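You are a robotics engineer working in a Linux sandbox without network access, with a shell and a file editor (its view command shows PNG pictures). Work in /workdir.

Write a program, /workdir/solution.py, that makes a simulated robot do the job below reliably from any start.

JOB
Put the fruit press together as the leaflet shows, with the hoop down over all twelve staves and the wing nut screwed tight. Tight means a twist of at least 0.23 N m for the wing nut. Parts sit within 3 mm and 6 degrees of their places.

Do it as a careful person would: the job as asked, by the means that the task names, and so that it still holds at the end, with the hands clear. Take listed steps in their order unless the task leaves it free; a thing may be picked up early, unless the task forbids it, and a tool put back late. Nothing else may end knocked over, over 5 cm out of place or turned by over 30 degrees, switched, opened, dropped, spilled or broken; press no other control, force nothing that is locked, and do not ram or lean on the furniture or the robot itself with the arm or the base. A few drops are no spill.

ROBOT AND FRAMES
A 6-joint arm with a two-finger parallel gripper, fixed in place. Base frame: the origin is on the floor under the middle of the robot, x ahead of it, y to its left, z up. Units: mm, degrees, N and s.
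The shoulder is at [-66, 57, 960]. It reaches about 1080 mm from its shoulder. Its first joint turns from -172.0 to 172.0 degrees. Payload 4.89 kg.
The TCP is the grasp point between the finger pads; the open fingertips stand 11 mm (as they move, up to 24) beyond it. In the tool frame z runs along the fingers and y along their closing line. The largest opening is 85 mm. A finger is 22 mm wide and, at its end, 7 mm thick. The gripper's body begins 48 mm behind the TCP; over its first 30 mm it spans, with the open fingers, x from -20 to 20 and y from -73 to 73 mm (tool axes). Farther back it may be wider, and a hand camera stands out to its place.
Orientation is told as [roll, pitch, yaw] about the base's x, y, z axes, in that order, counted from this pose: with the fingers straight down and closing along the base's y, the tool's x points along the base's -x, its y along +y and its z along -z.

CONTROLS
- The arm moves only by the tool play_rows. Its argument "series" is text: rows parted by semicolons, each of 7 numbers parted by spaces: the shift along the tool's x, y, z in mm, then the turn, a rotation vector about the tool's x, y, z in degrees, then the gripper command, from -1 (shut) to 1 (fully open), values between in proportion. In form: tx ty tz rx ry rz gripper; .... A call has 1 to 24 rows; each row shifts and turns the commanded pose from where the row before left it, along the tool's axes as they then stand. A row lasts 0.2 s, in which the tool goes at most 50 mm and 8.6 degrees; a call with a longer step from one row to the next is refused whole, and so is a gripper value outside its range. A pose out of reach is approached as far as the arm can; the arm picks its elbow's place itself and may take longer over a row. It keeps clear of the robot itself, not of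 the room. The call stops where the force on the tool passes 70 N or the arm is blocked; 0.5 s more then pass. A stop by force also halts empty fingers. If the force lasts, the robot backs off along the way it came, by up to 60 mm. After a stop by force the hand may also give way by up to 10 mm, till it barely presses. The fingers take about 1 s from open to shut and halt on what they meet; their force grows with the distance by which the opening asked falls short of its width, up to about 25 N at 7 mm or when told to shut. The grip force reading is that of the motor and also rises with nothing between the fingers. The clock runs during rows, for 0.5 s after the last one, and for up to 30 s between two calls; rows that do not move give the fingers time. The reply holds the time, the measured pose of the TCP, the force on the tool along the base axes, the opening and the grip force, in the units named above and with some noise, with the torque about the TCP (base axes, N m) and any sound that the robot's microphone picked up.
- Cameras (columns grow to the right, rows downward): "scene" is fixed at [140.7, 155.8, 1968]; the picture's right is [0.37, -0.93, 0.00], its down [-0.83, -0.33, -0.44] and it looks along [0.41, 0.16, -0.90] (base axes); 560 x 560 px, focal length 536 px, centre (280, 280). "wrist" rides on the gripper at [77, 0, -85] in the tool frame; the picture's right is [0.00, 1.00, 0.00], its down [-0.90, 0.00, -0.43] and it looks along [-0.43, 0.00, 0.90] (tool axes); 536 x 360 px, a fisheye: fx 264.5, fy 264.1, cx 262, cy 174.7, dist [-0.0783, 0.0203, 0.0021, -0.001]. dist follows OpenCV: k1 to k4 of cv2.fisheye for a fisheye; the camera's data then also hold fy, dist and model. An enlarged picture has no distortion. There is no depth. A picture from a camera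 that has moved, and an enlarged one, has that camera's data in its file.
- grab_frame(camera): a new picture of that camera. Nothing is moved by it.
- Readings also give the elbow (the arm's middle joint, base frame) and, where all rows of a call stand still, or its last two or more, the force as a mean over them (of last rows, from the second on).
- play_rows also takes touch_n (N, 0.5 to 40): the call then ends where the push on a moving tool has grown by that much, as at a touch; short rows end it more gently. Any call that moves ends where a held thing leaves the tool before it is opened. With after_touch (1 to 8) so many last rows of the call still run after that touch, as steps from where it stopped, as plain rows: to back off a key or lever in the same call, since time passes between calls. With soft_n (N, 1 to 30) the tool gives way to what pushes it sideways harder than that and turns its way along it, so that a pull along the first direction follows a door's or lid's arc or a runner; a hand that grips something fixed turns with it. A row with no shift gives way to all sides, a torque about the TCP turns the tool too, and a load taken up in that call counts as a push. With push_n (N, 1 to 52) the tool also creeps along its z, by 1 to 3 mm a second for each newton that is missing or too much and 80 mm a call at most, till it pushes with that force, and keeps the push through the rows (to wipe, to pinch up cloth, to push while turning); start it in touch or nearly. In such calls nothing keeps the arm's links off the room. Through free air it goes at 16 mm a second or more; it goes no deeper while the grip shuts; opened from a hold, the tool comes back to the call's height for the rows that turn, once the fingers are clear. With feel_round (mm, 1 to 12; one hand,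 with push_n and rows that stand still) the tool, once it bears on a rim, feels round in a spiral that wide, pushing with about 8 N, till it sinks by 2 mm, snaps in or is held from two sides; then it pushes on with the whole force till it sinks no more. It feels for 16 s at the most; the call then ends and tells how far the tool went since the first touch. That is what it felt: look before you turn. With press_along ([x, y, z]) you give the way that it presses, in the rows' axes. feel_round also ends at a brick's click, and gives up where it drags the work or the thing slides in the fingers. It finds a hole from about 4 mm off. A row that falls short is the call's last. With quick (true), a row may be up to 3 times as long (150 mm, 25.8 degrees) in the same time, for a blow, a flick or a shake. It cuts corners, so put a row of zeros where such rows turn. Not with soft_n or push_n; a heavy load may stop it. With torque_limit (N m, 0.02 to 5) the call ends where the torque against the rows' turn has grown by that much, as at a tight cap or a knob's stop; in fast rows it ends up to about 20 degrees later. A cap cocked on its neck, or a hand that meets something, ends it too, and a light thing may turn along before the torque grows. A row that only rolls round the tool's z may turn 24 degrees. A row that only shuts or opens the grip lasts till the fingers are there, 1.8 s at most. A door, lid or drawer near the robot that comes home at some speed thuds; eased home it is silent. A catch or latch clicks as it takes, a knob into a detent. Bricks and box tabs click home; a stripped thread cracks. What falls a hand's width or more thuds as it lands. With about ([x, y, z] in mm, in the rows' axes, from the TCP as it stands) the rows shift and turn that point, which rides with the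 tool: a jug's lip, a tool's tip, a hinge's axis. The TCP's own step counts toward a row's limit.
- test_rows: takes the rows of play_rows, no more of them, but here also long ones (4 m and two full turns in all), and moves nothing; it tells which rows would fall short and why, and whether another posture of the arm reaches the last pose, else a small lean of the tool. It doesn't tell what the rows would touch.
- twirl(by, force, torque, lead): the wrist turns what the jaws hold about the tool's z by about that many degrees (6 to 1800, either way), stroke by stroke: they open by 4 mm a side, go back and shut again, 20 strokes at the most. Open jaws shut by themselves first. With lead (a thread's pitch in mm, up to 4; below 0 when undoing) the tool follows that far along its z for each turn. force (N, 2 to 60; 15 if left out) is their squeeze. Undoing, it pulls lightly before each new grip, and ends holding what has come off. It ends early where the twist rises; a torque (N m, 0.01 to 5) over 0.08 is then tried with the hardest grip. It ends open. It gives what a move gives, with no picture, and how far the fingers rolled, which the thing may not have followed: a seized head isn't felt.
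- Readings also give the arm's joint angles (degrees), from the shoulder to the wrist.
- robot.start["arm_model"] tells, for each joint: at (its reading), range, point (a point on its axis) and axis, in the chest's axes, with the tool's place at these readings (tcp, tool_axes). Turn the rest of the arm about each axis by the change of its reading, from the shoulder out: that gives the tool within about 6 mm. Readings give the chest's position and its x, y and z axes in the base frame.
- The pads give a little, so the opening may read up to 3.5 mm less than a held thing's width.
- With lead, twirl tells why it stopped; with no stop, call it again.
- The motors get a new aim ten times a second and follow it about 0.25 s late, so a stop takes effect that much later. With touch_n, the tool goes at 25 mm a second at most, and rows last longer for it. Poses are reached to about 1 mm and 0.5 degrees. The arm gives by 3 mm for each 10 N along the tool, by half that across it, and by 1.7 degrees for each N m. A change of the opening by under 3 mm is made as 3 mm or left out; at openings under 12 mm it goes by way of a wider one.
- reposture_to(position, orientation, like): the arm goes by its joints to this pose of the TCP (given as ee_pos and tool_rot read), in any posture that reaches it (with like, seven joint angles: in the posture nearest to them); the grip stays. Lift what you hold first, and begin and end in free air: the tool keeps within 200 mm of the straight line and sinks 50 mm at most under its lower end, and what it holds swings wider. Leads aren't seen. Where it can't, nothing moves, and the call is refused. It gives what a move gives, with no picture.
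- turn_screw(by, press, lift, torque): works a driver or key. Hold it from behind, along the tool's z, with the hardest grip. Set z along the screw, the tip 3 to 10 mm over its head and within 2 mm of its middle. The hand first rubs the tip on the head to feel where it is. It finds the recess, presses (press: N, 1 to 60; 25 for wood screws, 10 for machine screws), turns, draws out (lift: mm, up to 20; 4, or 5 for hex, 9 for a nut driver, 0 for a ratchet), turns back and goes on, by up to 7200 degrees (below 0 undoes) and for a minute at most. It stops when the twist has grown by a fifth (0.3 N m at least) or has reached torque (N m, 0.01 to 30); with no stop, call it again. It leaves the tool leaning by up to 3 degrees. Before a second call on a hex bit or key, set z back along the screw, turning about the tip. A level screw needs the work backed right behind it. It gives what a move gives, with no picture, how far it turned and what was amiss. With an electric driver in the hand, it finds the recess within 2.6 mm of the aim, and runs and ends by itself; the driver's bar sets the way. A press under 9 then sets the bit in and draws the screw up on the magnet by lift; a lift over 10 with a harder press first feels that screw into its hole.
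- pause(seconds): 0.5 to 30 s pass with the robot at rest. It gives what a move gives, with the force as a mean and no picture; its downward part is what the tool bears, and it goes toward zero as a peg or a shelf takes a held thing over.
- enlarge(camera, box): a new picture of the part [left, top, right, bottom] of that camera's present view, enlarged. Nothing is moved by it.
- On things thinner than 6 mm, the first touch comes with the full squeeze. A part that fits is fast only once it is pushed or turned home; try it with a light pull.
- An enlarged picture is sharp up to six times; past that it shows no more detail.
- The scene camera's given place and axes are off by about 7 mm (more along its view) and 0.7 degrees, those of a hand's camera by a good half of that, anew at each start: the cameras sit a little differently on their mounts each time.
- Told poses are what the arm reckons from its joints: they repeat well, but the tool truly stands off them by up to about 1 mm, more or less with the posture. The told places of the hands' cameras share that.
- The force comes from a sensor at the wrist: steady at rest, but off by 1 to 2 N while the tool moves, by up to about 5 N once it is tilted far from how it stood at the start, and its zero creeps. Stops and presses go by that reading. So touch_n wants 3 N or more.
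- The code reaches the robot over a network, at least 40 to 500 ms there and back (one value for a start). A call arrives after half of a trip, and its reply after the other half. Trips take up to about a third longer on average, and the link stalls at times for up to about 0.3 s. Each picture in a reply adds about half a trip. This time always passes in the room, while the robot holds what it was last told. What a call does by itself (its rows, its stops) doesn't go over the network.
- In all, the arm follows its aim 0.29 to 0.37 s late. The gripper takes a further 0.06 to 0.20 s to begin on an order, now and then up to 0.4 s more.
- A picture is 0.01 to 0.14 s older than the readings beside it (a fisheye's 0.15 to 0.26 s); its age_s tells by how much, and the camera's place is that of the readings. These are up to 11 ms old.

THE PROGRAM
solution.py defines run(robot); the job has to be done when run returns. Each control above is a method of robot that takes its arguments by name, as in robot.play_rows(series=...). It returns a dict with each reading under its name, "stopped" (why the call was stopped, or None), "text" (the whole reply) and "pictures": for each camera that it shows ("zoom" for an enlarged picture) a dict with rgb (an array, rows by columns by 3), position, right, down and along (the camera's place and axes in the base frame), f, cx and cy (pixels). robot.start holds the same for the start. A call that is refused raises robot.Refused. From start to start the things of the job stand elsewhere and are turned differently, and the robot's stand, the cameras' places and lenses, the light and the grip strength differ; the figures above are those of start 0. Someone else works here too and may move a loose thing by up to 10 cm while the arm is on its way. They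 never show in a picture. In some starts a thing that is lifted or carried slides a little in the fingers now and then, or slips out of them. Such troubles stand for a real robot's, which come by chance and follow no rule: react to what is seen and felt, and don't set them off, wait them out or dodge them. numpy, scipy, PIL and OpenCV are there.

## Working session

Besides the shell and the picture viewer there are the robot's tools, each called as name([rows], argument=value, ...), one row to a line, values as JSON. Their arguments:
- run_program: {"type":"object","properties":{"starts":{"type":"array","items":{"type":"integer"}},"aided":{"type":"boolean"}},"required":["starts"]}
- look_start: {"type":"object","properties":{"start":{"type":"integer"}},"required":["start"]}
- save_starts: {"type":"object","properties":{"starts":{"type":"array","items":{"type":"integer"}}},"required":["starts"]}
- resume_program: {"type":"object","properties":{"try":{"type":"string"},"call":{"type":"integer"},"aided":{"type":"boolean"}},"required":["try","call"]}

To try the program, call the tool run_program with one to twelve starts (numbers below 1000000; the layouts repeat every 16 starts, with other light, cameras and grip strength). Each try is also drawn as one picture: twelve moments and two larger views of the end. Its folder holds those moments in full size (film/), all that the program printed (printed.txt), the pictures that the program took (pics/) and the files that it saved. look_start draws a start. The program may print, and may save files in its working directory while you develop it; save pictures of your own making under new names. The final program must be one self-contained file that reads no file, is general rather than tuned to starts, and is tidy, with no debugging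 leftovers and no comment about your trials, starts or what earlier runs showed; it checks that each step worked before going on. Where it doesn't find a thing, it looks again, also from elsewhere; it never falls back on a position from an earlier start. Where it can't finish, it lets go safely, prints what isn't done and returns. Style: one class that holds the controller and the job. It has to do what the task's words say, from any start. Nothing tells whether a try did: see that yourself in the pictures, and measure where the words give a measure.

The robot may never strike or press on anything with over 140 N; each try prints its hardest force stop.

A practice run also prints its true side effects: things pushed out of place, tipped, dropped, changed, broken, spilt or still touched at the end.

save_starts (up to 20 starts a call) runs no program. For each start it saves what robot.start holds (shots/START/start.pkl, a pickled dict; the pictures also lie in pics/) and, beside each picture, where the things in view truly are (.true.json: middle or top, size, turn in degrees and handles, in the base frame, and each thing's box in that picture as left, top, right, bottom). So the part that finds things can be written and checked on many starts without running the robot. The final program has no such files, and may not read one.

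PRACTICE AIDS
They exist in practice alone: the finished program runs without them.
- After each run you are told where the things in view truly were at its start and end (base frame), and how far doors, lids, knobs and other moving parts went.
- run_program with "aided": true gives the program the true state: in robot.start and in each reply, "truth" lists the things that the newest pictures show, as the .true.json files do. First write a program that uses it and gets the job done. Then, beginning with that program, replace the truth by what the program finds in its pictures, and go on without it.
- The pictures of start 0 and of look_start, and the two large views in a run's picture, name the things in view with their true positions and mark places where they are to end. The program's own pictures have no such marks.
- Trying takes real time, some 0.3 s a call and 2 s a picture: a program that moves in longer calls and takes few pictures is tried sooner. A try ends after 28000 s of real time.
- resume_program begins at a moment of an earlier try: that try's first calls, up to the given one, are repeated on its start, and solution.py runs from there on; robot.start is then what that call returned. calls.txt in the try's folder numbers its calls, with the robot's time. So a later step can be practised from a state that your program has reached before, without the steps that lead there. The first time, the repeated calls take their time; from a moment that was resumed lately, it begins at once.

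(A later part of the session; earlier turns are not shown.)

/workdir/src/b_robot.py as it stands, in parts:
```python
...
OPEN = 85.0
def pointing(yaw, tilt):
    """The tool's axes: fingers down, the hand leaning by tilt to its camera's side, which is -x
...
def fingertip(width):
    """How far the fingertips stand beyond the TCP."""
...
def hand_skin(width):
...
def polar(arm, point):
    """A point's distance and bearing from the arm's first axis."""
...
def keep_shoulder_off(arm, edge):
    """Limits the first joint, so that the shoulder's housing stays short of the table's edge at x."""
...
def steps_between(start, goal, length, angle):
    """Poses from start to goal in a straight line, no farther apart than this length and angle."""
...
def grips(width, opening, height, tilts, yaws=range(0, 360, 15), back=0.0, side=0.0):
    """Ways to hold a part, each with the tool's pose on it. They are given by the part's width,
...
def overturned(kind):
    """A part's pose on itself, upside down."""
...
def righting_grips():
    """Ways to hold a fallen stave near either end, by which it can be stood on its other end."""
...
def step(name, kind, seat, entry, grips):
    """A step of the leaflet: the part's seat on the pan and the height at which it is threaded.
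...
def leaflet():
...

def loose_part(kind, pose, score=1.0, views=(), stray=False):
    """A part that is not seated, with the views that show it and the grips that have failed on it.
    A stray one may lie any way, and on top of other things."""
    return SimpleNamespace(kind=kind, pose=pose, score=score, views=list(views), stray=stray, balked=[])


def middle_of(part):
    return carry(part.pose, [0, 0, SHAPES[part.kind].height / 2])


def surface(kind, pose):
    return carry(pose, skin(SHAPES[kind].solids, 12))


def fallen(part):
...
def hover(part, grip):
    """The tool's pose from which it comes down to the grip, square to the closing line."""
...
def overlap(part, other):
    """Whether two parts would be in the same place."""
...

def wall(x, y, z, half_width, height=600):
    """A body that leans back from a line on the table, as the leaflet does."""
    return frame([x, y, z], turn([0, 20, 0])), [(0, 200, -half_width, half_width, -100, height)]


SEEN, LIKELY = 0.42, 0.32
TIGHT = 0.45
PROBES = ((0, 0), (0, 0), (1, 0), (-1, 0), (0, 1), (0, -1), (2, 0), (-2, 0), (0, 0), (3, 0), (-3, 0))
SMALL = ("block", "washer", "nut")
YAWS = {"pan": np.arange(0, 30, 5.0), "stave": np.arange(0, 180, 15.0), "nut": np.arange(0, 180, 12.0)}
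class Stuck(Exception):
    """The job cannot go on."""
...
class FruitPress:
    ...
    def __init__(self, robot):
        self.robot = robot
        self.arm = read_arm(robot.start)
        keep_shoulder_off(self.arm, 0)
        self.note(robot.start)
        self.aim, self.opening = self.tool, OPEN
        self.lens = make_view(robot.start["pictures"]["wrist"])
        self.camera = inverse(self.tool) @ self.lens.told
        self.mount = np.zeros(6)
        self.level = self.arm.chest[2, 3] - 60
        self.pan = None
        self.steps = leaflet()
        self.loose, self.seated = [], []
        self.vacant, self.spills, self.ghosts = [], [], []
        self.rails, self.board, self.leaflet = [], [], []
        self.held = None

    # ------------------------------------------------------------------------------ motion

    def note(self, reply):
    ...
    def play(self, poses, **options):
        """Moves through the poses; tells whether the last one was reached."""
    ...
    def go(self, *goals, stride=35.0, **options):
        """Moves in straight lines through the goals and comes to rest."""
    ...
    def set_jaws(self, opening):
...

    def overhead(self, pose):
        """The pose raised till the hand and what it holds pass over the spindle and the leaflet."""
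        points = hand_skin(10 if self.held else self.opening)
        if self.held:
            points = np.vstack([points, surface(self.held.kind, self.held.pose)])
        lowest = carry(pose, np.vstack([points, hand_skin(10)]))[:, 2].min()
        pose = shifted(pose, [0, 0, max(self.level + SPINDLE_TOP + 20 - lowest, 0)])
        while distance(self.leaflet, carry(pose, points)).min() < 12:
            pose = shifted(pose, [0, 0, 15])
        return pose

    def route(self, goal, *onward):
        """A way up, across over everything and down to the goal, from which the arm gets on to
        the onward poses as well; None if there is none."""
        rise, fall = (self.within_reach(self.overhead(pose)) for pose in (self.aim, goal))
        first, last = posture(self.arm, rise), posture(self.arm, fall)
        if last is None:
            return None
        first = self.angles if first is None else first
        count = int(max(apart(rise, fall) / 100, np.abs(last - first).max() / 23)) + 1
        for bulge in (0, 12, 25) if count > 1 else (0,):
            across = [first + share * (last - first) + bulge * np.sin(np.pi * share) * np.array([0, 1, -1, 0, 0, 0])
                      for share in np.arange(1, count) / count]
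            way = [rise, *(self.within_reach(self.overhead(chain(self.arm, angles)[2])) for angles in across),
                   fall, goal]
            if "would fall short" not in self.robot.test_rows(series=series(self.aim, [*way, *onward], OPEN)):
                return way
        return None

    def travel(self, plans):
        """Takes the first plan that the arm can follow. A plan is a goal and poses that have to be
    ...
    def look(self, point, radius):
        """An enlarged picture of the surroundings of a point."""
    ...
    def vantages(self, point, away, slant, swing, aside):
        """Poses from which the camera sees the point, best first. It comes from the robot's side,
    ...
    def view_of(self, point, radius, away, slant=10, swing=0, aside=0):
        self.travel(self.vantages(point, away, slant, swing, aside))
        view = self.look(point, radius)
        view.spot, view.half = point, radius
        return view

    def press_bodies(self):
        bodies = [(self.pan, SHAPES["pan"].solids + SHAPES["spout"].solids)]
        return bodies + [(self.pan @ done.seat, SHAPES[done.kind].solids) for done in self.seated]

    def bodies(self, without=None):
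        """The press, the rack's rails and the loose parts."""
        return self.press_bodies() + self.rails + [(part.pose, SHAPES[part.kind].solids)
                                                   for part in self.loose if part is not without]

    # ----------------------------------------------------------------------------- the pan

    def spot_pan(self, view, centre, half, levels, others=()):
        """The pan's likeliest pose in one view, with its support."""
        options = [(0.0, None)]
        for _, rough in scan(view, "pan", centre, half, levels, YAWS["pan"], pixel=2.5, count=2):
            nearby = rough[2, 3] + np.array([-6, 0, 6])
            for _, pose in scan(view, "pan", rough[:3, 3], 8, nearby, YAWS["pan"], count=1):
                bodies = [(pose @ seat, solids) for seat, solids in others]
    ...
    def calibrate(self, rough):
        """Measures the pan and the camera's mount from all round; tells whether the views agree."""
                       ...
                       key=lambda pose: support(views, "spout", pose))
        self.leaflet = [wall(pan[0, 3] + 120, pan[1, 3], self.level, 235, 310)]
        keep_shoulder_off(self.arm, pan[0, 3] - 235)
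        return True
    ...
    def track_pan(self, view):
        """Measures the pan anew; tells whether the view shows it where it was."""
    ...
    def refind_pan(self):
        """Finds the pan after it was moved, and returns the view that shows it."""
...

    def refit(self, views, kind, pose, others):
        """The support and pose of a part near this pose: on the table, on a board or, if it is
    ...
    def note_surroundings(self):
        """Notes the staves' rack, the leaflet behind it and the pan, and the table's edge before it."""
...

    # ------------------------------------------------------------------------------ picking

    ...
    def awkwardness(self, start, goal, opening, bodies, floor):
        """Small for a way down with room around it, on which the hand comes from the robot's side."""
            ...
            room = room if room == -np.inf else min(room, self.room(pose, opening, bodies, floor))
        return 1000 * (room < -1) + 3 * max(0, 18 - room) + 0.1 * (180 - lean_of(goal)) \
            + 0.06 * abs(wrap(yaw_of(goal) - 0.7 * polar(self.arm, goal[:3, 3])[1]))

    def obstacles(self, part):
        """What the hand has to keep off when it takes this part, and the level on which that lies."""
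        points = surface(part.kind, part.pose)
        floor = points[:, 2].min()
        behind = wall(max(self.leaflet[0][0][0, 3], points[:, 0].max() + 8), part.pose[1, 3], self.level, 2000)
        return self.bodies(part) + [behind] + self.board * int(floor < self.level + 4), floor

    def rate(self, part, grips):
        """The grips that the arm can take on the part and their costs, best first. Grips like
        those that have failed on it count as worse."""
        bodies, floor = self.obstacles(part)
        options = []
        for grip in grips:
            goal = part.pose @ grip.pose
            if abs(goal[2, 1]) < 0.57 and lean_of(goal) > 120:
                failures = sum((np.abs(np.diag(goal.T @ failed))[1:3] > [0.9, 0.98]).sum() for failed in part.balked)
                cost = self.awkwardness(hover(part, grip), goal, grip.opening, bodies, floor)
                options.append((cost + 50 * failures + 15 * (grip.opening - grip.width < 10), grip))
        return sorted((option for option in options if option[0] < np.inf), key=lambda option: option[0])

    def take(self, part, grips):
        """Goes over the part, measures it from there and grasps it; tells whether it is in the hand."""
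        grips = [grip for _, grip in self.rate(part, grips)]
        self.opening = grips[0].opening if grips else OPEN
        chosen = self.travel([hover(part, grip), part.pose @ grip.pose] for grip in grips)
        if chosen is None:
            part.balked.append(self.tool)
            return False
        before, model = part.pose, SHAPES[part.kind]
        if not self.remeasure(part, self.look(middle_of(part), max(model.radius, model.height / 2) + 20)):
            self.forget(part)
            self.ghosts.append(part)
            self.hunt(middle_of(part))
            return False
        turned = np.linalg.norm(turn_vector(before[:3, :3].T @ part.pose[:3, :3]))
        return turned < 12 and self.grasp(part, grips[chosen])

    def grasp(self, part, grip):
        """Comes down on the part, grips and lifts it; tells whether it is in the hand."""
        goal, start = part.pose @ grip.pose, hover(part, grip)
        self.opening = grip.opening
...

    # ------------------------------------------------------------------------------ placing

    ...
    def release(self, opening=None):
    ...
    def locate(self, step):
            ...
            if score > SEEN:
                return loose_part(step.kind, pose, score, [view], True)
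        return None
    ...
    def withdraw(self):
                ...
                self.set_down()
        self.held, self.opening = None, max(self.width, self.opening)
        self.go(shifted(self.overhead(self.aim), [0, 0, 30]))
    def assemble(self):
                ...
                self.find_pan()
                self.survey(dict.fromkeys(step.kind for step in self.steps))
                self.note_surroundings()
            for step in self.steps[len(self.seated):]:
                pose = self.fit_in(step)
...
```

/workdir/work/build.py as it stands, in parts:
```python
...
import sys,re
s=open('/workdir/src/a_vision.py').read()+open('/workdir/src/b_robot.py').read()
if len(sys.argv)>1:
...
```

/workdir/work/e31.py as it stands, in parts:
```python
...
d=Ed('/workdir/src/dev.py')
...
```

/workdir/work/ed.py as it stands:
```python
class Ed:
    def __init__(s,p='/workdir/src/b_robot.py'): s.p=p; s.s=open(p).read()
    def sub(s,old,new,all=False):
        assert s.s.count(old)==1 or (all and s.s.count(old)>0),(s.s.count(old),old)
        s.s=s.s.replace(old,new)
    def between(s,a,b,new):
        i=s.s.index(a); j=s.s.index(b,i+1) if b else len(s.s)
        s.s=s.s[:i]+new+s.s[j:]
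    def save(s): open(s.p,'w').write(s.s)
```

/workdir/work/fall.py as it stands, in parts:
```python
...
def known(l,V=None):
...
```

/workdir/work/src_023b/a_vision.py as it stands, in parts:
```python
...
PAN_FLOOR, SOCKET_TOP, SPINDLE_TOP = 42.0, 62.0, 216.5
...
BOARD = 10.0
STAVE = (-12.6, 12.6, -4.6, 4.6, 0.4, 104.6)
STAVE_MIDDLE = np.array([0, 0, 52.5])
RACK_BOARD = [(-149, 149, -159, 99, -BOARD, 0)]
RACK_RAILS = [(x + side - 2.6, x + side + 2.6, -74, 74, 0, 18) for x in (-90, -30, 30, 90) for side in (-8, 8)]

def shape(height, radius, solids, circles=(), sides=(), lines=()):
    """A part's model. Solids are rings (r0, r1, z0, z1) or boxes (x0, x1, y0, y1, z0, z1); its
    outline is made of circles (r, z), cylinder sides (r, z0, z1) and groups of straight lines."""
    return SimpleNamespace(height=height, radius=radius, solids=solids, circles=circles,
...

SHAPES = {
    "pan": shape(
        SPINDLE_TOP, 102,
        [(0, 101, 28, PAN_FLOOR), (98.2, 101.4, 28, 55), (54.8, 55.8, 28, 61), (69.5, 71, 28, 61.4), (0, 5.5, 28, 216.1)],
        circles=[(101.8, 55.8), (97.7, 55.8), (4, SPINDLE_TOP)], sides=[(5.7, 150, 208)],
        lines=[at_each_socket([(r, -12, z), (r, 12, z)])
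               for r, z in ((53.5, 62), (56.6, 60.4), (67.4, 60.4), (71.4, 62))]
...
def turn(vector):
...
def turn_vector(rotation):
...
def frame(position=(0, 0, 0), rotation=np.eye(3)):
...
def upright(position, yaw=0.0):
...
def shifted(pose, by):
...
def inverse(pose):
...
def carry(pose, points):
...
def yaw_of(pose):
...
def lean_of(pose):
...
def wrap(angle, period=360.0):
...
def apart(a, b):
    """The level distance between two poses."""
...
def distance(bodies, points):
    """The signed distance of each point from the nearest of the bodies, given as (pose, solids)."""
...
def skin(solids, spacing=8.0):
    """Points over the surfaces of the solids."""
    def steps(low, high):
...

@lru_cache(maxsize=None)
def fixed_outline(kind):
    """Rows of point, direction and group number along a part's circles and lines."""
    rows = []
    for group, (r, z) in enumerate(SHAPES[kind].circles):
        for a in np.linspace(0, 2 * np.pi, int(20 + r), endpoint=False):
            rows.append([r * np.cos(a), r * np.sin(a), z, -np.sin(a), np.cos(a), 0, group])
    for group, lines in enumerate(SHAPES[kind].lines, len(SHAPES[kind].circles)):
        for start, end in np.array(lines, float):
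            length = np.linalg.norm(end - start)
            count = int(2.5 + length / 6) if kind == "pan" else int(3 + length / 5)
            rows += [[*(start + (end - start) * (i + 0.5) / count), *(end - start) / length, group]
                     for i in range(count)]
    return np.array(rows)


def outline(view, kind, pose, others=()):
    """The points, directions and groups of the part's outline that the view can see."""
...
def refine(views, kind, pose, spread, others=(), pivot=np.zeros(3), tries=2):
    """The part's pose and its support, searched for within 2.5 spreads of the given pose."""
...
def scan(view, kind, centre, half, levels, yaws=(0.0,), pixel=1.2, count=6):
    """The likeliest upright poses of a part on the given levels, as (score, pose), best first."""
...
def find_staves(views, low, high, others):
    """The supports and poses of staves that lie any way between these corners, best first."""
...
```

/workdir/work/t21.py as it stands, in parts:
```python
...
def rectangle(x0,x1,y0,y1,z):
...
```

resume_program(try="024_start204", call=186, aided=true)

```text
start 204: the program ran to its end; ended at 377 s after 13 calls; force stops 0; side effects: none; picture: runs/025_start204/film.png
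truly, at the start (base frame, mm): fruit press pan middle [520.0, 257.0, 1008.0], turned -93.0 degrees; beech stave middle [465.0, 612.0, 962.0], turned -90.0 degrees; beech stave middle [465.0, 555.0, 962.0], turned -90.0 degrees; beech stave middle [465.0, 498.0, 962.0], turned -90.0 degrees; beech stave middle [525.0, 612.0, 962.0], turned -90.0 degrees; beech stave middle [525.0, 555.0, 962.0], turned -90.0 degrees; beech stave middle [525.0, 498.0, 962.0], turned -90.0 degrees; beech stave middle [585.0, 612.0, 962.0], turned -90.0 degrees; beech stave middle [585.0, 555.0, 962.0], turned -90.0 degrees; beech stave middle [585.0, 498.0, 962.0], turned -90.0 degrees; beech stave middle [645.0, 612.0, 962.0], turned -90.0 degrees; beech stave middle [645.0, 555.0, 962.0], turned -90.0 degrees; beech stave middle [645.0, 498.0, 962.0], turned -90.0 degrees; strainer disc middle [422.0, 52.0, 919.0], turned -19.0 degrees; pressing ram middle [440.0, -128.0, 955.0], turned -13.0 degrees; basket hoop middle [623.0, -71.0, 924.0], turned -90.0 degrees
truly, at the end (base frame, mm): fruit press pan middle [520.0, 257.0, 1008.0], turned -93.0 degrees; beech stave middle [463.0, 612.0, 962.0], turned -90.0 degrees; beech stave middle [582.0, 223.0, 994.0], turned -123.0 degrees; beech stave middle [523.0, 612.0, 962.0], turned -90.0 degrees; beech stave middle [523.0, 555.0, 962.0], turned -90.0 degrees; beech stave middle [559.0, 202.0, 994.0], turned -152.0 degrees; beech stave middle [583.0, 612.0, 962.0], turned -90.0 degrees; beech stave middle [583.0, 555.0, 962.0], turned -90.0 degrees; beech stave middle [688.0, 333.0, 905.0], turned -176.0 degrees; beech stave middle [643.0, 612.0, 962.0], turned -90.0 degrees; beech stave middle [643.0, 555.0, 962.0], turned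 -90.0 degrees; beech stave middle [643.0, 498.0, 962.0], turned -90.0 degrees; strainer disc middle [531.0, 257.0, 951.0], turned 50.0 degrees; pressing ram middle [531.0, 257.0, 990.0], turned 28.0 degrees; basket hoop middle [623.0, -71.0, 924.0], turned -90.0 degrees; round pressing block middle [665.0, 67.0, 919.0], turned -90.0 degrees
  0.2] F[ 1.2 -1.1  0.4] M[0.10 0.18 0.06] w0.0
0
TRUTH [([688.0, 333.0, 905.0], 90, None)]
      REACH ['the forearm leant on something, up to 66 N']
      #169 play_rows stopped=stopped in row 5: the arm was blocked (forearm on something outside); the commanded pose is now the measured one {'mean force': [1.24, -1.06, 0.27], 'the forearm leant on something, up to 66 N': '', 'hardest press of base, trunk or arm so far': '63 N', 'stops so far': 1}
#169 t372 play n5 ok=False <679.3,336.2,962.8 y0.3 l21.2> err[ 3.6  2.2 21.3][0.7 1.2 0. ] F[ 0.6 -1.2  0.6] M[0.10 0.09 0.06] w0.0
      REACH ['the forearm leant on something, up to 77 N']
      #170 play_rows stopped=stopped in row 2: the arm was blocked (forearm on something outside); the commanded pose is now the measured one {'the forearm leant on something, up to 77 N': '', 'hardest press of base, trunk or arm so far': '76 N', 'stops so far': 2}
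#170 t374 play{'touch_n': 4} n4 ok=False <681.8,337.1,965.9 y0.2 l22.2> err[ 6.1  3.1 39.4][ 0.9  2.2 -0.2] F[ 0.9 -1.2  0.6] M[0.10 0.14 0.06] w0.0
      REACH ['the forearm leant on something, up to 73 N']
      #171 play_rows stopped=stopped in row 5: the arm was blocked (forearm on something outside); the commanded pose is now the measured one {'the forearm leant on something, up to 73 N': '', 'hardest press of base, trunk or arm so far': '76 N', 'stops so far': 3}
#171 t375 play{'push_n': 6, 'press_along': [0.3778, -0.0162, 0.9257]} n11 ok=False <683.6,338.0,969.2 y0.2 l23.2> err[31.8  0.9  3.3][ 0.4  1.  -0.2] F[ 1.2 -1.2  0.3] M[0.10 0.15 0.07] w0.0
time: 375.1
ee_pos: [683.6, 338.0, 969.2]
tool_rot: [1.5, -23.2, -0.4]
force: [1.2, -1.2, 0.3]
moment: [0.1, 0.15, 0.07]
gripper_width: 0.0
gripper_force: 34.2
joint angles: [19.8, 24.5, 0.0, 95.0, 141.9, 96.4, 18.6]
elbow: [224.1, 65.8, 1347.1]
joints allow a turn about the tool's z of: [150.0, -190.0]
the forearm leant on something, up to 73 N
chest position: [-0.1, 0.0, 960.0]
chest axes: [[1.0, 0.0, 0.0001], [0.0, 1.0, 0.0], [-0.0001, 0.0, 1.0]]
hardest press of base, trunk or arm so far: 76 N
stops so far: 3
stopped in row 5: the arm was blocked (forearm on something outside); the commanded pose is now the measured one
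      REACH ['the forearm leant on something, up to 5 N']
#172 t377 play n4 ok=True <684.3,338.3,1029.2 y0.2 l23.2> err[0.7 0.3 0. ][0. 0. 0.] F[ 0.8 -1.3  0.5] M[0.12 0.12 0.06] w0.0
TRUTH [([688.0, 333.0, 905.0], 90, None)]
END real 16.942858457565308 sim 376.7 calls 174 pics 2 min j1 -48.7
```

```bash
cd /workdir && cat > work/x_drag.py <<'E'
def MAIN(d):
    d.held=None; d.opening=0; d.note(d.robot.pause(seconds=0.5)); d.aim=d.tool
    def truth():
        r=d.robot.grab_frame(camera='scene'); print('TRUTH',[(t['centre'],t['tilt'],t.get('turn')) for t in r['truth'] if 'stave' in t['name'] and t['tilt']>3])
    def at(x,y,z,yaw=0,tilt=20):
        R=pointing(yaw,tilt); return frame(np.array([x,y,z+11*np.sin(np.radians(abs(tilt)))])-fingertip(0)*R[:,2],R)
    d.leaflet=[(frame([699,260,900],turn([0,30,0])),[(0,200,-211,211,-100,300)])]
    bodies=d.bodies()
    op=sorted([(d.awkwardness(at(654,334,990,y,t),at(654,334,910,y,t),0,bodies,900)+d.awkwardness(at(684,334,990,y,t),at(684,334,910,y,t),0,bodies,900),y,t) for y in range(0,360,15) for t in range(-30,31,10)])
    print(op[:8]); _,y,t=op[0]
    globals()['VERBOSE']=True
    print(d.travel([[at(684,334,990,y,t)]]))
    d.look(np.array([688,333,905.]),100); truth()
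    d.go(at(684,334,915,y,t),touch_n=5); d.go(at(684,334,900,y,t),touch_n=4)
    down=d.aim[:3,:3].T@[0,0,-1]
    goal=shifted(d.aim,[-30,0,0])
    d.play([d.aim]*3+steps_between(d.aim,goal,5,8)+[goal],push_n=6,press_along=[round(float(v),4) for v in down])
    print(d.robot.last['text'])
    d.aim=d.tool
    d.go(shifted(d.aim,[0,0,60])); d.look(np.array([688,333,905.]),100); truth()
E
python work/build.py dev work/x_drag.py runs/024_start204/state_0161.pkl
```

```text
(no output)
```

resume_program(try="024_start204", call=186, aided=true)

```text
start 204: the program ran to its end; ended at 382 s after 12 calls; force stops 0; side effects: none; picture: runs/026_start204/film.png
truly, at the start (base frame, mm): fruit press pan middle [520.0, 257.0, 1008.0], turned -93.0 degrees; beech stave middle [465.0, 612.0, 962.0], turned -90.0 degrees; beech stave middle [465.0, 555.0, 962.0], turned -90.0 degrees; beech stave middle [465.0, 498.0, 962.0], turned -90.0 degrees; beech stave middle [525.0, 612.0, 962.0], turned -90.0 degrees; beech stave middle [525.0, 555.0, 962.0], turned -90.0 degrees; beech stave middle [525.0, 498.0, 962.0], turned -90.0 degrees; beech stave middle [585.0, 612.0, 962.0], turned -90.0 degrees; beech stave middle [585.0, 555.0, 962.0], turned -90.0 degrees; beech stave middle [585.0, 498.0, 962.0], turned -90.0 degrees; beech stave middle [645.0, 612.0, 962.0], turned -90.0 degrees; beech stave middle [645.0, 555.0, 962.0], turned -90.0 degrees; beech stave middle [645.0, 498.0, 962.0], turned -90.0 degrees; strainer disc middle [422.0, 52.0, 919.0], turned -19.0 degrees; pressing ram middle [440.0, -128.0, 955.0], turned -13.0 degrees; basket hoop middle [623.0, -71.0, 924.0], turned -90.0 degrees
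truly, at the end (base frame, mm): fruit press pan middle [520.0, 257.0, 1008.0], turned -93.0 degrees; beech stave middle [463.0, 612.0, 962.0], turned -90.0 degrees; beech stave middle [582.0, 223.0, 994.0], turned -123.0 degrees; beech stave middle [527.0, 195.0, 994.0], turned 177.0 degrees; beech stave middle [523.0, 612.0, 962.0], turned -90.0 degrees; beech stave middle [523.0, 555.0, 962.0], turned -90.0 degrees; beech stave middle [583.0, 612.0, 962.0], turned -90.0 degrees; beech stave middle [583.0, 555.0, 962.0], turned -90.0 degrees; beech stave middle [660.0, 334.0, 905.0], turned -176.0 degrees; beech stave middle [643.0, 612.0, 962.0], turned -90.0 degrees; beech stave middle [643.0, 555.0, 962.0], turned -90.0 degrees; pressing ram middle [531.0, 257.0, 990.0], turned 28.0 degrees; basket hoop middle [623.0, -71.0, 924.0], turned -90.0 degrees; round pressing block middle [665.0, 67.0, 919.0], turned -90.0 degrees; round pressing block middle [577.0, 67.0, 919.0], turned -90.0 degrees; round pressing block middle [534.0, 420.0, 919.0], turned -178.0 degrees
[(np.float64(43.53363496369542), 105, -20), (np.float64(43.86360820385311), 105, -30), (np.float64(44.87548960400822), 285, 20), (np.float64(45.12443701109491), 285, 30), (np.float64(45.22851011310321), 0, 0), (np.float64(47.463118302261), 15, 0), (np.float64(49.84467422528553), 30, 0), (np.float64(51.110826745484374), 45, 0)]
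#165 t371 play n13 ok=True <681.4,342.6,1017.5 y105.1 l19.8> err[-0.5  0.6  1. ][-0.   0.2  0.1] F[-0.6 -2.5  0.4] M[0.32 -0.08 0.07] w0.0
0
TRUTH [([688.0, 333.0, 905.0], 90, None)]
#168 t376 play{'touch_n': 5} n5 ok=True <681.4,343.3,942.4 y105.1 l19.8> err[-0.5  1.3  0.9][-0.   0.2  0.1] F[-0.1 -2.5  0.2] M[0.32 -0.02 0.04] w0.0
#169 t377 play{'touch_n': 4} n3 ok=False <681.4,343.1,936.6 y105.1 l19.8> err[-0.5  1.1 10.1][-0.   0.2  0.1] F[-0.6 -2.1  0.7] M[0.27 -0.09 0.06] w0.0
#170 t380 play{'push_n': 6, 'press_along': [-0.3387, 0.0, 0.9409]} n11 ok=True <652.4,344.0,936.3 y105.1 l19.8> err[ 1.   0.9 -0.3][-0.4 -0.  -0.1] F[ 2.2 -2.5  5.5] M[0.34 -0.09 0.05] w0.0
time: 379.9
ee_pos: [652.4, 344.0, 936.3]
tool_rot: [-0.4, 19.8, 105.0]
force: [2.2, -2.5, 5.5]
moment: [0.34, -0.09, 0.05]
gripper_width: 0.0
gripper_force: 32.5
joint angles: [25.7, 33.2, 0.0, 78.6, 108.3, 109.5, -78.7]
elbow: [267.1, 107.0, 1316.1]
joints allow a turn about the tool's z of: [250.0, -90.0]
chest position: [0.0, -0.1, 960.0]
chest axes: [[1.0, 0.0, 0.0001], [0.0, 1.0, 0.0001], [-0.0001, -0.0001, 1.0]]
#171 t381 play n4 ok=True <652.0,343.4,993.8 y105.1 l19.9> err[-0.4 -0.6 -2.5][ 0.5 -0.1  0.2] F[-0.8 -2.2 -0.8] M[0.23 -0.14 0.05] w0.0
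TRUTH [([660.0, 334.0, 905.0], 90, None)]
END real 19.907300233840942 sim 381.4 calls 173 pics 2 min j1 -48.7
```

```bash
cd /workdir && grep -l "left the" runs/0{1,2}*/printed.txt | while read f; do echo "== $f"; grep -n -B3 -A2 "stopped=.*left the" $f | cut -c1-210 | grep -vE "TEXT|track_pan" | head -8; done 2>/dev/null | head -90
```

```text
== runs/012_start0/printed.txt
121-  #346 pick(block 1) = True
122-  #346 t693 real302 > place(block 1)
123-    #346 seat_yaw(block 1) = 210
124:      #347 play_rows stopped=stopped in row 4: the held thing left the tool; the commanded pose is now the measured one {}
125-    #347 t695 play n14 ok=False <622.8,79.8,1110.0 y29.7 l34.9> err[  14.7 -170.8  -56.5][3.2 0.1 4.9] F[-1.8 -0.8 -0.4] M[0.12 -0.25 -0.05] w5.7
126-    #348 measure_held() = False s0.31 moved<0.0,0.0,0.0 y0.0 l0.0>[0. 0. 0.] w5.7
== runs/020_start101/printed.txt
100-    #139 approach stave<403.4,184.0,953.1 y-2.2 l2.1>s1.00 (0, 25) room 9.6 <393.3,184.5,1109.7 y-2.2 l27.3> q[ 12.9 -31.2 127.5 122.8  96.7  13.4]
101-      #141 t270 play{'touch_n': 5} n4 ok=True <393.4,184.7,1060.1 y-2.2 l27.2> err[-0.7  0.1  0.4][ 0.2  0.1 -0.1] F[-0.1 -1.1  0.6] M[0.12 0.04 0.11] w28.1
103:      #143 play_rows stopped=stopped in row 5: the held thing left the tool; the commanded pose is now the measured one {'mean force': [-0.36, -1.06, -0.64]}
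--
126-    #176 approach stave<403.3,183.9,953.1 y-2.2 l2.2>s1.00 (0, 25) room 10.1 <393.9,184.3,1109.7 y-2.2 l27.0> q[ 12.9 -31.  127.3 122.5  96.9  13.5]
127-      #178 t333 play{'touch_n': 5} n4 ok=True <394.0,184.3,1060.0 y-2.2 l27.0> err[0.1 0.1 0.4][-0.2 -0.2  0.1] F[ 0.  -1.   0.7] M[0.13 0.03 0.12] w28.1
129:      #180 play_rows stopped=stopped in row 4: the held thing left the tool; the commanded pose is now the measured one {}
131-  #183 locate(stave 1) = <403.3,184.0,953.4 y-2.2 l2.1> s0.76 rel<-0.1,0.0,11.8 y-0.0 l2.1>
== runs/022_start113/printed.txt
36-    #66 approach ram<525.7,-101.7,908.8 y-0.0 l0.0>s0.62 (345, 30) room 72.4 <518.3,-99.8,1048.5 y-15.0 l29.9> q[-33.8 -17.2 130.6 142.   80.9 -16.5]
37-    refit ram <525.7,-101.7,908.8 y-0.0 l0.0> -> <525.9,-101.5,908.5 y-0.0 l0.0> s0.67 near 0.69 view19
39:      #71 play_rows stopped=stopped in row 5: the held thing left the tool; the commanded pose is now the measured one {'mean force': [-1.23, -0.89, -0.09]}
== runs/022_start114/printed.txt
162-  #209 pick(stave 6) = True
163-  #209 t414 real614 > place(stave 6)
165:      #211 play_rows stopped=stopped in row 22: the held thing left the tool; the commanded pose is now the measured one {'heard': 'thud'}
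== runs/023_start10/printed.txt
96-  #135 pick(stave 3) = True
97-  #135 t292 real431 > place(stave 3)
99:      #137 play_rows stopped=stopped in row 14: the held thing left the tool; the commanded pose is now the measured one {'heard': 'thud'}
== runs/023_start13/printed.txt
20-  #51 pick(strainer disc) = True
21-  #51 t103 real273 > place(strainer disc)
23:      #53 play_rows stopped=stopped in row 7: the held thing left the tool; the commanded pose is now the measured one {'heard': 'thud'}
== runs/024_start202/printed.txt
291-      remeasure stave <532.8,628.7,911.1 y90.2 l89.5> -> <532.7,628.5,911.2 y90.3 l89.6> = True near 0.75 view100
292-        #430 t937 play{'touch_n': 5} n6 ok=False <517.1,620.1,940.3 y90.0 l41.2> err[-0.6 -0.4  2.2][-0.1  0.1 -0.4] F[-1.7 -1.3  0.8] M[0.23 -0.16 0.23] w24.1
294:      #433 play_rows stopped=stopped in row 1: the held thing left the tool; the commanded pose is now the measured one {}
```

```bash
cd /workdir/work && rm -rf src_024 && cp -r ../src src_024 && cat > e40.py <<'E'
from ed import Ed
e=Ed('/workdir/src/a_vision.py')
e.between('RACK_BOARD =','\n\ndef shape','''RACK_SLOTS = np.array(list(product((-90, -30, 30, 90), (-57, 0, 57), [0])))
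RAILS = [x + side for x in (-90, -30, 30, 90) for side in (-8, 8)]
''')
e.sub('''SHAPES = {
''','''def rectangle(x0, x1, y0, y1):
    corners = [(x0, y0, 0), (x1, y0, 0), (x1, y1, 0), (x0, y1, 0)]
    return [[side] for side in zip(corners, corners[1:] + corners[:1])]


SHAPES = {
    "rack": shape(
        0, 220, [(-148.6, 148.6, -158.6, 98.6, -50, -0.2)] + [(x - 2.6, x + 2.6, -74, 74, 0, 18) for x in RAILS],
        lines=rectangle(-149, 149, -159, 99)
        + [[[(x + side, -70, 18.3), (x + side, 70, 18.3)] for x in RAILS for side in (-2.8, 2.8)]]),
    "board": shape(0, 200, [(-148.6, 148.6, -128.6, 128.6, -50, -0.2)], lines=rectangle(-149, 149, -129, 129)),
''')
e.sub('''        [(0, 101, 28, PAN_FLOOR), (98.2, 101.4, 28, 55), (54.8, 55.8, 28, 61), (69.5, 71, 28, 61.4), (0, 5.5, 28, 216.1)],
''','''        [(0, 101, 28, PAN_FLOOR), (98.2, 101.4, 28, 55), (54.8, 55.8, 28, 61), (69.5, 71, 28, 61.4),
         (0, 5.5, 28, 216.1)],
''')
e.save()

e=Ed()
e.between('def loose_part','def middle_of','''def loose_part(kind, pose, score=1.0, stray=False):
    """A thing that is not part of the press yet. A stray one may lie any way, and on other things."""
    return SimpleNamespace(kind=kind, pose=pose, score=score, stray=stray)


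''')
e.sub('''def surface(kind, pose):
    return carry(pose, skin(SHAPES[kind].solids, 12))
''','''@lru_cache(maxsize=None)
def part_skin(kind):
    return skin(SHAPES[kind].solids, 5)


def surface(kind, pose):
    return carry(pose, part_skin(kind))


def gap_around(part, bodies):
    """How far the part stays from the bodies; below zero, how far it reaches into them."""
    gap = distance(bodies, surface(part.kind, part.pose)).min()
    if part.kind == "stave":
        gap = min(gap, distance(bodies, carry(part.pose, np.linspace([0, 0, 5], [0, 0, 100], 20))).min() - 4.6)
    return gap
''')
e.between('def wall(','SEEN, LIKELY','''def wall(foot, lean, half_width, height):
    """A body that leans back from a line on the table, as the leaflet does."""
    return foot @ frame(rotation=turn([0, lean, 0])), [(0, 200, -half_width, half_width, -100, height)]


''')
e.sub('''TIGHT = 0.45
''','''CRAMPED = 1000
TIGHT = 0.45
''')
e.between('        self.vacant, self.spills','        self.held = None\n\n    # ---','''        self.boards, self.table, self.leaflet = [], [], []
        self.spills, self.failures = [], []
        self.hunts = 0
''')
e.between('    def overhead','    def route','''    def overhead(self, pose):
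        """The pose raised till the hand and what it holds pass over the spindle and the leaflet."""
        points = np.vstack([hand_skin(10), surface(self.held.kind, self.held.pose) if self.held else hand_skin(OPEN)])
        pose = shifted(pose, [0, 0, max(self.level + SPINDLE_TOP + 20 - carry(pose, points)[:, 2].min(), 0)])
        while distance(self.leaflet, carry(pose, points)).min() < 25:
            pose = shifted(pose, [0, 0, 15])
        return pose

''')
e.sub('''        self.travel(self.vantages(point, away, slant, swing, aside))
        view =''','''        self.travel(self.vantages(point, away, slant, swing, aside))
        if not self.held and self.opening < OPEN:
            self.set_jaws(OPEN)
        view =''')
e.between('    def bodies','    # ----------------------------------------------------------------------------- the pan','''    def bodies(self, without=None):
        """The press, the rack's rails and the loose parts."""
        rails = [(board.pose, SHAPES[board.kind].solids[1:]) for board in self.boards if board is not without]
        return self.press_bodies() + rails + [(part.pose, SHAPES[part.kind].solids)
                                              for part in self.loose if part is not without]

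    def slabs(self):
        """The two boards as bodies."""
        return [(board.pose, SHAPES[board.kind].solids[:1]) for board in self.boards]

''')
e.sub("self.leaflet = [wall(pan[0, 3] + 120, pan[1, 3], self.level, 235, 310)]","self.leaflet = [wall(frame(pan[:3, 3] + [130, 0, 0]), 20, 225, 300)]")
e.between('    def refit(','    # ------------------------------------------------------------------------------ picking','''    def rests(self, part, bodies=()):
        """Whether the part would rest on the table, a board or one of the bodies, and reach into none."""
        return not self.table or abs(gap_around(part, [*self.table, *self.slabs(), *bodies])) < 4

    def refit(self, views, kind, pose, others):
        """The support and pose of a part near this pose: on the table, on a board or, if it is
        small, leaning on a board's edge."""
        twist = 4 if kind in YAWS else 0
        flat = [upright([*pose[:2, 3], self.level + rise], yaw_of(pose)) for rise in (0, BOARD, BOARD / 2)]
        starts = [start for start in flat[:2] if self.rests(loose_part(kind, start))] or flat[:2]
        score, found = max((refine(views, kind, start, [2.5, 2.5, 0.4, 0, 0, twist], others, tries=1)
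                            for start in starts), key=lambda option: option[0])
        leans = lean_of(pose) > 3
        if kind in SMALL and (leans or score < 0.7):
            rival, leaning = refine(views, kind, pose if leans else flat[2], [2, 2, 2, 8, 8, twist],
                                    others, np.array([0, 0, SHAPES[kind].height]))
            if lean_of(leaning) > 5 and rival > score + (0.06 if len(views) > 1 or not leans else -0.2):
                return rival, leaning
        return score, found

    def remeasure(self, part, views):
        """Measures a part anew. Returns False if the last view should show it there, and does not."""
        others = self.bodies(part)
        showing = [view for view in views if len(outline(view, part.kind, part.pose, others)[0]) > 15]
        if not showing:
            return True
        if part.stray:
            score, pose = refine(showing, part.kind, part.pose, [1, 1, 1, 1, 1, 2 * (part.kind in YAWS)], others,
                                 np.array([0, 0, SHAPES[part.kind].height / 2]))
        else:
            score, pose = self.refit(showing, part.kind, part.pose, others)
        if score > LIKELY:
            part.pose = pose
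        return score > LIKELY

    def forget(self, *parts):
        self.loose = [other for other in self.loose if all(other is not part for part in parts)]

    def failed_on(self, part):
        """The tool's poses in the failed attempts at a part in this place."""
        return [tool for place, tool in self.failures if np.linalg.norm(place - middle_of(part)) < 12]

    def missing(self, kind):
        """Whether fewer loose parts of this kind are known than are still needed."""
        return sum(part.kind == kind for part in self.loose) < sum(
            step.kind == kind for step in self.steps[len(self.seated):])

    def admit(self, parts, least):
        """Notes the best of these finds as far as they are missing and can lie where they seem to."""
        for part in sorted(parts, key=lambda part: 0.05 * len(self.failed_on(part)) - part.score):
            if (part.score > least and self.missing(part.kind) and len(self.failed_on(part)) < 7
                    and not any(overlap(other, part) for other in self.loose)
                    and self.rests(part, self.bodies() + self.leaflet if part.stray else ())):
                self.loose.append(part)

    def take_stock(self, views, kinds):
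        """Searches the views for parts of these kinds that stand on the table or on a board, and
        notes those that two views bear out. A single kind is searched for more keenly."""
        press, found, keen = self.press_bodies(), [], len(kinds) == 1
        for kind in kinds:
            guesses = [loose_part(kind, pose, score) for view in views for score, pose in scan(
                view, kind, view.spot, view.half, self.level + np.array([0, BOARD]), YAWS.get(kind, (0.0,)),
                count=24 if keen else 6) if score > (0.28 if keen else 0.38) and apart(pose, self.pan) > 100]
            tried = []
            for guess in sorted(guesses, key=lambda guess: -guess.score):
                showing = [view for view in views if len(outline(view, kind, guess.pose, press)[0]) > 15
                           and apart(frame(view.spot), guess.pose) < 1.2 * view.half]
                taken = any(part.score > 0.55 and overlap(part, guess) for part in found + self.loose)
                if len(showing) > 1 and not taken and len(tried) < 40 and all(
                        apart(guess.pose, pose) > 5 for pose in tried):
                    tried.append(guess.pose)
                    guess.score, guess.pose = self.refit(showing, kind, guess.pose, press)
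                    found.append(guess)
        self.admit(found, LIKELY)

    def sweep(self, forward, swing):
        """Views of the table to both sides of the pan."""
        spots = [self.pan[:3, 3] + [forward - 20, side, 0] for side in np.arange(-440, 500, 155)]
        if self.tool[1, 3] > self.pan[1, 3]:
            spots.reverse()
        return [self.view_of(spot, 240, 400, 5, swing) for spot in spots]

    def find_rack(self, views):
        """The pose of the rack, found by the staves that stand in it, or None."""
        self.take_stock(views, ["stave"])
        staves, self.loose = [part.pose for part in self.loose], []
        if len(staves) < 6:
            return None
        inner = min(staves, key=lambda pose: sum(apart(pose, other) for other in staves))
        options = []
        for slot in RACK_SLOTS:
            score, rack = refine(views, "rack", upright(np.r_[inner[:2, 3], self.level + BOARD] - slot),
                                 [1.5, 1.5, 0.3, 0, 0, 0.7], tries=1)
            filled = sum(apart(rack @ frame(place), pose) < 5 for place in RACK_SLOTS for pose in staves)
            options.append((score + 0.02 * filled, rack))
        score, rack = max(options, key=lambda option: option[0])
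        return rack if score > 0.45 else None

    def survey(self):
        """Finds the rack, the board, the leaflet and the table's edges, which go with it, and the parts."""
        for stand in SWEEPS:
            views = self.sweep(*stand)
            rack = self.find_rack(views)
            if rack is not None:
                break
        else:
            raise Stuck("the rack of staves was not found")
        self.boards = [loose_part("rack", rack), loose_part("board", rack @ frame([0, -580, 0]))]
        self.table = [(rack, [(-181, 900, -750, 900, -100, -BOARD)])]
        self.leaflet = [wall(rack @ frame([147, -301, -BOARD]), 30, 211, 300)]
        keep_shoulder_off(self.arm, rack[0, 3] - 202)
        self.loose = [loose_part("stave", rack @ upright(slot, 90)) for slot in RACK_SLOTS]
        self.take_stock(views, list(filter(self.missing, SHAPES)))

    def hunt(self, place):
        """Looks from all round at a place where parts may have been moved or have fallen."""
        self.hunts += 1
        spot, swing = np.r_[place[:2], self.level + 20], wrap(23 * self.hunts, 60)
        views = [self.view_of(spot, 200, 380, slant, swing + veer)
                 for slant, veer in ((30, -80), (30, 0), (0, 0), (30, 80))]
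        if apart(self.pan, frame(spot)) < 200 and not self.track_pan(views[2]):
            self.refind_pan()
        for board in self.boards:
            score, pose = refine(views, board.kind, board.pose, [3, 3, 0.1, 0, 0, 1], self.bodies(board))
            if score > SEEN and apart(board.pose, frame(spot)) < 200:
                board.pose = pose
        self.forget(*(part for part in self.loose
                      if apart(part.pose, frame(spot)) < 170 and not self.remeasure(part, views)))
        for kind in filter(self.missing, SHAPES):
            if kind == "stave":
                found = find_staves(views, spot - [230, 230, 24], spot + [230, 230, 180], self.bodies() + self.leaflet)
                self.admit([loose_part(kind, pose if pose[2, 2] > 0 else pose @ overturned(kind), score, True)
                            for score, pose in found], SEEN)
            else:
                self.take_stock(views, [kind])

    def search(self, kind):
        """Searches ever more widely, till a loose part of this kind is known."""
        places = [self.pan[:3, 3] + [forward, side, 0] for forward, _ in SWEEPS for side in (330, 110, -110, -330)]
        for place in [*self.spills[::-1], *SWEEPS[:2], *places, *SWEEPS[2:]]:
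            if any(part.kind == kind for part in self.loose):
                return
            if len(place) == 3:
                self.hunt(place)
            else:
                self.take_stock(self.sweep(*place), [kind])
        raise Stuck(f"no {kind} was found")

    def review(self, part):
        """Looks at a part and at its neighbours, and searches for those that have moved. Returns
        the view if the part is where it was."""
        view = self.view_of(middle_of(part), 110 if part.kind == "stave" else 190, 330)
        near = [other for other in self.loose if other is part or (
            other.kind != "stave" and not other.stray and apart(other.pose, part.pose) < view.half)]
        gone = [other for other in near if not self.remeasure(other, [view])]
        if apart(self.pan, part.pose) < view.half + 40 and not self.track_pan(view):
            self.refind_pan()
        self.lose(*gone)
        return view if any(other is part for other in self.loose) else None

    def lose(self, *parts):
        """Gives up what is known of these parts, and looks for them anew."""
        self.forget(*parts)
        for part in parts:
            self.failures.append((middle_of(part), self.aim))
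            if self.missing(part.kind):
                self.hunt(middle_of(part))

''')
e.sub('''SMALL = (''','''SWEEPS = ((0, 0), (110, 40), (-110, -40), (60, -60))
SMALL = (''')
e.sub("return 1000 * (room < -1)","return CRAMPED * (room < -1)")
e.between('    def obstacles','    # ------------------------------------------------------------------------------ placing','''    def obstacles(self, part):
        """What the hand has to keep off when it takes this part, and the level on which that lies.
        What stands behind the leaflet's line is not known, so the hand stays before it."""
        points = surface(part.kind, part.pose)
        floor = points[:, 2].min()
        line = max(self.leaflet[0][0][0, 3] + 3, points[:, 0].max() + 8)
        behind = wall(frame([line, part.pose[1, 3], self.level]), 20, 2000, 600)
        return self.bodies(part) + [behind] + (self.slabs() if floor < self.level + 4 else []), floor

    def rate(self, part, grips):
        """The grips that the arm can take on the part and their costs, best first. Grips like
        those that have failed on it count as worse."""
        bodies, floor = self.obstacles(part)
        options = []
        for grip in grips:
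            goal = part.pose @ grip.pose
            if abs(goal[2, 1]) < 0.57 and lean_of(goal) > 120:
                alike = sum((np.abs(np.diag(goal.T @ tool))[1:3] > [0.9, 0.98]).sum() for tool in self.failed_on(part))
                cost = self.awkwardness(hover(part, grip), goal, grip.opening, bodies, floor)
                options.append((cost + 50 * alike + 15 * (grip.opening - grip.width < 10), grip))
        return sorted((option for option in options if option[0] < np.inf), key=lambda option: option[0])

    def take(self, part, grips, views=()):
        """Goes over the part, measures it from there and grasps it by the first of the grips that
        the arm reaches; tells whether it is in the hand."""
        self.opening = grips[0].opening if grips else OPEN
        chosen = self.travel([hover(part, grip), part.pose @ grip.pose] for grip in grips)
        if chosen is not None:
            before, model = part.pose, SHAPES[part.kind]
            view = self.look(middle_of(part), max(model.radius, model.height / 2) + 20)
            if self.remeasure(part, [*views, view]):
                if np.linalg.norm(turn_vector(before[:3, :3].T @ part.pose[:3, :3])) > 12:
                    return False
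                if self.grasp(part, grips[chosen]):
                    return True
        self.lose(part)
        return False

    def grasp(self, part, grip):
        """Comes down on the part, grips and lifts it; tells whether it is in the hand."""
        goal, start = part.pose @ grip.pose, hover(part, grip)
        self.opening = grip.opening
        self.go(start)
        if not self.go(goal, touch_n=5) and self.tool[2, 3] < goal[2, 3] + 4:
            self.go(shifted(self.aim, [0, 0, 2]))
        if self.tool[2, 3] < goal[2, 3] + 6.5:
            self.set_jaws(0)
            if abs(self.width - grip.width + 1) < 3.5:
                taken = inverse(self.tool) @ part.pose
                taken = taken if taken[2, 2] < 0 else taken @ overturned(part.kind)
                self.held = SimpleNamespace(kind=part.kind, pose=taken, taken=taken, width=self.width, grip=grip)
                self.forget(part)
                if self.go(start, touch_n=12 if fallen(part) else 40):
                    return True
                self.held = None
            self.set_jaws(grip.opening)
        self.go(start, stride=12)
        return False

    def roomier(self, part):
        """The level shift that slides a part to where it has most room, or None if it gains little."""
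        bodies = self.obstacles(part)[0] + self.leaflet
        bodies = [body for body in bodies if apart(body[0], part.pose) < 500]
        here = gap_around(part, bodies)
        best, merit = None, here + 5
        for angle in range(0, 360, 15):
            for length in range(6, 130, 6):
                shift = turn([0, 0, angle]) @ [length, 0, 0]
                moved = loose_part(part.kind, shifted(part.pose, shift))
                gap, under = gap_around(moved, bodies), np.r_[middle_of(moved)[:2], self.level]
                if gap < min(here, 0) - 1.5 or distance(self.table, under - [0, 0, 40]) > -30:
                    break
                if min(gap, 40) - 0.05 * length > merit:
                    best, merit = shift, min(gap, 40) - 0.05 * length
        return best

    def drag(self, part):
        """Slides a lying stave to where it has more room, with the shut fingertips pressing on it.
        Tells whether there was a way to."""
        shift, (bodies, floor), options = self.roomier(part), self.obstacles(part), []
        if shift is None:
            return False
        for along, grip in product((52, 30, 75, 10, 95), grips(0, 0, 0, (0, 25, -25), range(0, 360, 30))):
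            point = carry(part.pose, [0, 0, along])
            column = point + np.arange(0, 30, 0.5)[:, None] * [0, 0, 1]
            top = column[distance([(part.pose, [STAVE])], column) < 0.5][-1]
            start = shifted(grip.pose, top)
            cost = max(self.awkwardness(shifted(pose, [0, 0, 100]), pose, 0, bodies, floor)
                       for pose in (start, shifted(start, shift)))
            options.append((cost + abs(along - 52) / 2, start))
        starts = [start for cost, start in sorted(options, key=lambda option: option[0]) if cost < CRAMPED]
        self.opening = 0
        chosen = self.travel([shifted(start, [0, 0, 100]), start, shifted(start, shift)] for start in starts)
        if chosen is None:
            return False
        start = starts[chosen]
        if self.go(shifted(start, [0, 0, 5]), touch_n=5):
            self.go(shifted(start, [0, 0, -5]), touch_n=4)
            self.play([self.aim] * 2 + steps_between(self.aim, shifted(self.aim, shift), 6, 8),
                      push_n=6, press_along=list(-self.aim[2, :3]))
        self.aim = self.tool
        self.go(shifted(self.aim, [0, 0, 100]), stride=20)
        return True

    def stand_up(self, part):
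        """Stands a fallen stave up, or first drags it to where it can be gripped."""
        options = self.rate(part, righting_grips())
        cramped = not options or options[0][0] > CRAMPED
        if cramped != len(self.failed_on(part)) % 2 and self.drag(part):
            self.lose(part)
        elif self.take(part, [grip for cost, grip in options if cost < CRAMPED + 130]):
            self.set_down()

    def set_down(self):
        """Stands the held part on a free place of a board."""
        held, bodies = self.held, self.bodies()
        rack, board = (board.pose for board in self.boards)
        spots = [carry(board, [x, y, 0]) for x in range(-100, 101, 25) for y in range(-90, 91, 30)]
        spots += [carry(rack, [x, -128, 0]) for x in range(-100, 101, 50)]
        spots.sort(key=lambda spot: abs(polar(self.arm, spot)[0] - 500) / 8
                   - min(gap_around(loose_part(held.kind, frame(spot)), bodies), 50))
        options = []
        for (rank, spot), yaw in product(enumerate(spots[:8]), range(0, 360, 30)):
            goal = upright(spot, yaw) @ inverse(held.pose)
            cost = self.awkwardness(shifted(goal, [0, 0, 45]), goal, held.grip.opening, bodies, spot[2])
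            options.append((cost + 2 * rank, goal))
        goals = [goal for _, goal in sorted(options, key=lambda option: option[0])]
        chosen = self.travel([shifted(goal, [0, 0, 45]), goal] for goal in goals)
        if chosen is None:
            raise Stuck(f"the {held.kind} cannot be set down")
        if self.go(shifted(goals[chosen], [0, 0, 6]), touch_n=5):
            self.play([shifted(goals[chosen], [0, 0, z]) for z in np.arange(5, -16, -1.5)], touch_n=4)
        pose = self.tool @ held.pose
        self.release()
        self.loose.append(loose_part(held.kind, upright(pose[:3, 3], yaw_of(pose))))

    def pick(self, step):
        """Takes up a loose part for this step. Stray ones come first, as they may be in the way."""
        for _ in range(40):
            self.search(step.kind)
            part = min((part for part in self.loose if part.kind == step.kind), key=lambda part: (
                len(self.failed_on(part)) // 3, not part.stray, part.score < SEEN - 0.04,
                polar(self.arm, part.pose[:3, 3])[0]))
            if fallen(part):
                self.stand_up(part)
                continue
            views = [] if part.stray else [self.review(part)]
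            if None not in views and self.take(part, [grip for _, grip in self.rate(part, step.grips)], views):
                return
        raise Stuck(f"the {step.name} could not be taken up")

''')
e.sub("return loose_part(step.kind, pose, score, [view], True)","return loose_part(step.kind, pose, score, True)")
e.sub("self.held, self.opening = None, max(self.width, self.opening)","self.held, self.opening = None, min(max(self.width, self.opening), OPEN)")
e.sub('''                self.survey(dict.fromkeys(step.kind for step in self.steps))
                self.note_surroundings()
''','''                self.survey()
''')
e.save()
E
python e40.py && cd .. && python work/build.py && echo ok
```

```text
ok
```

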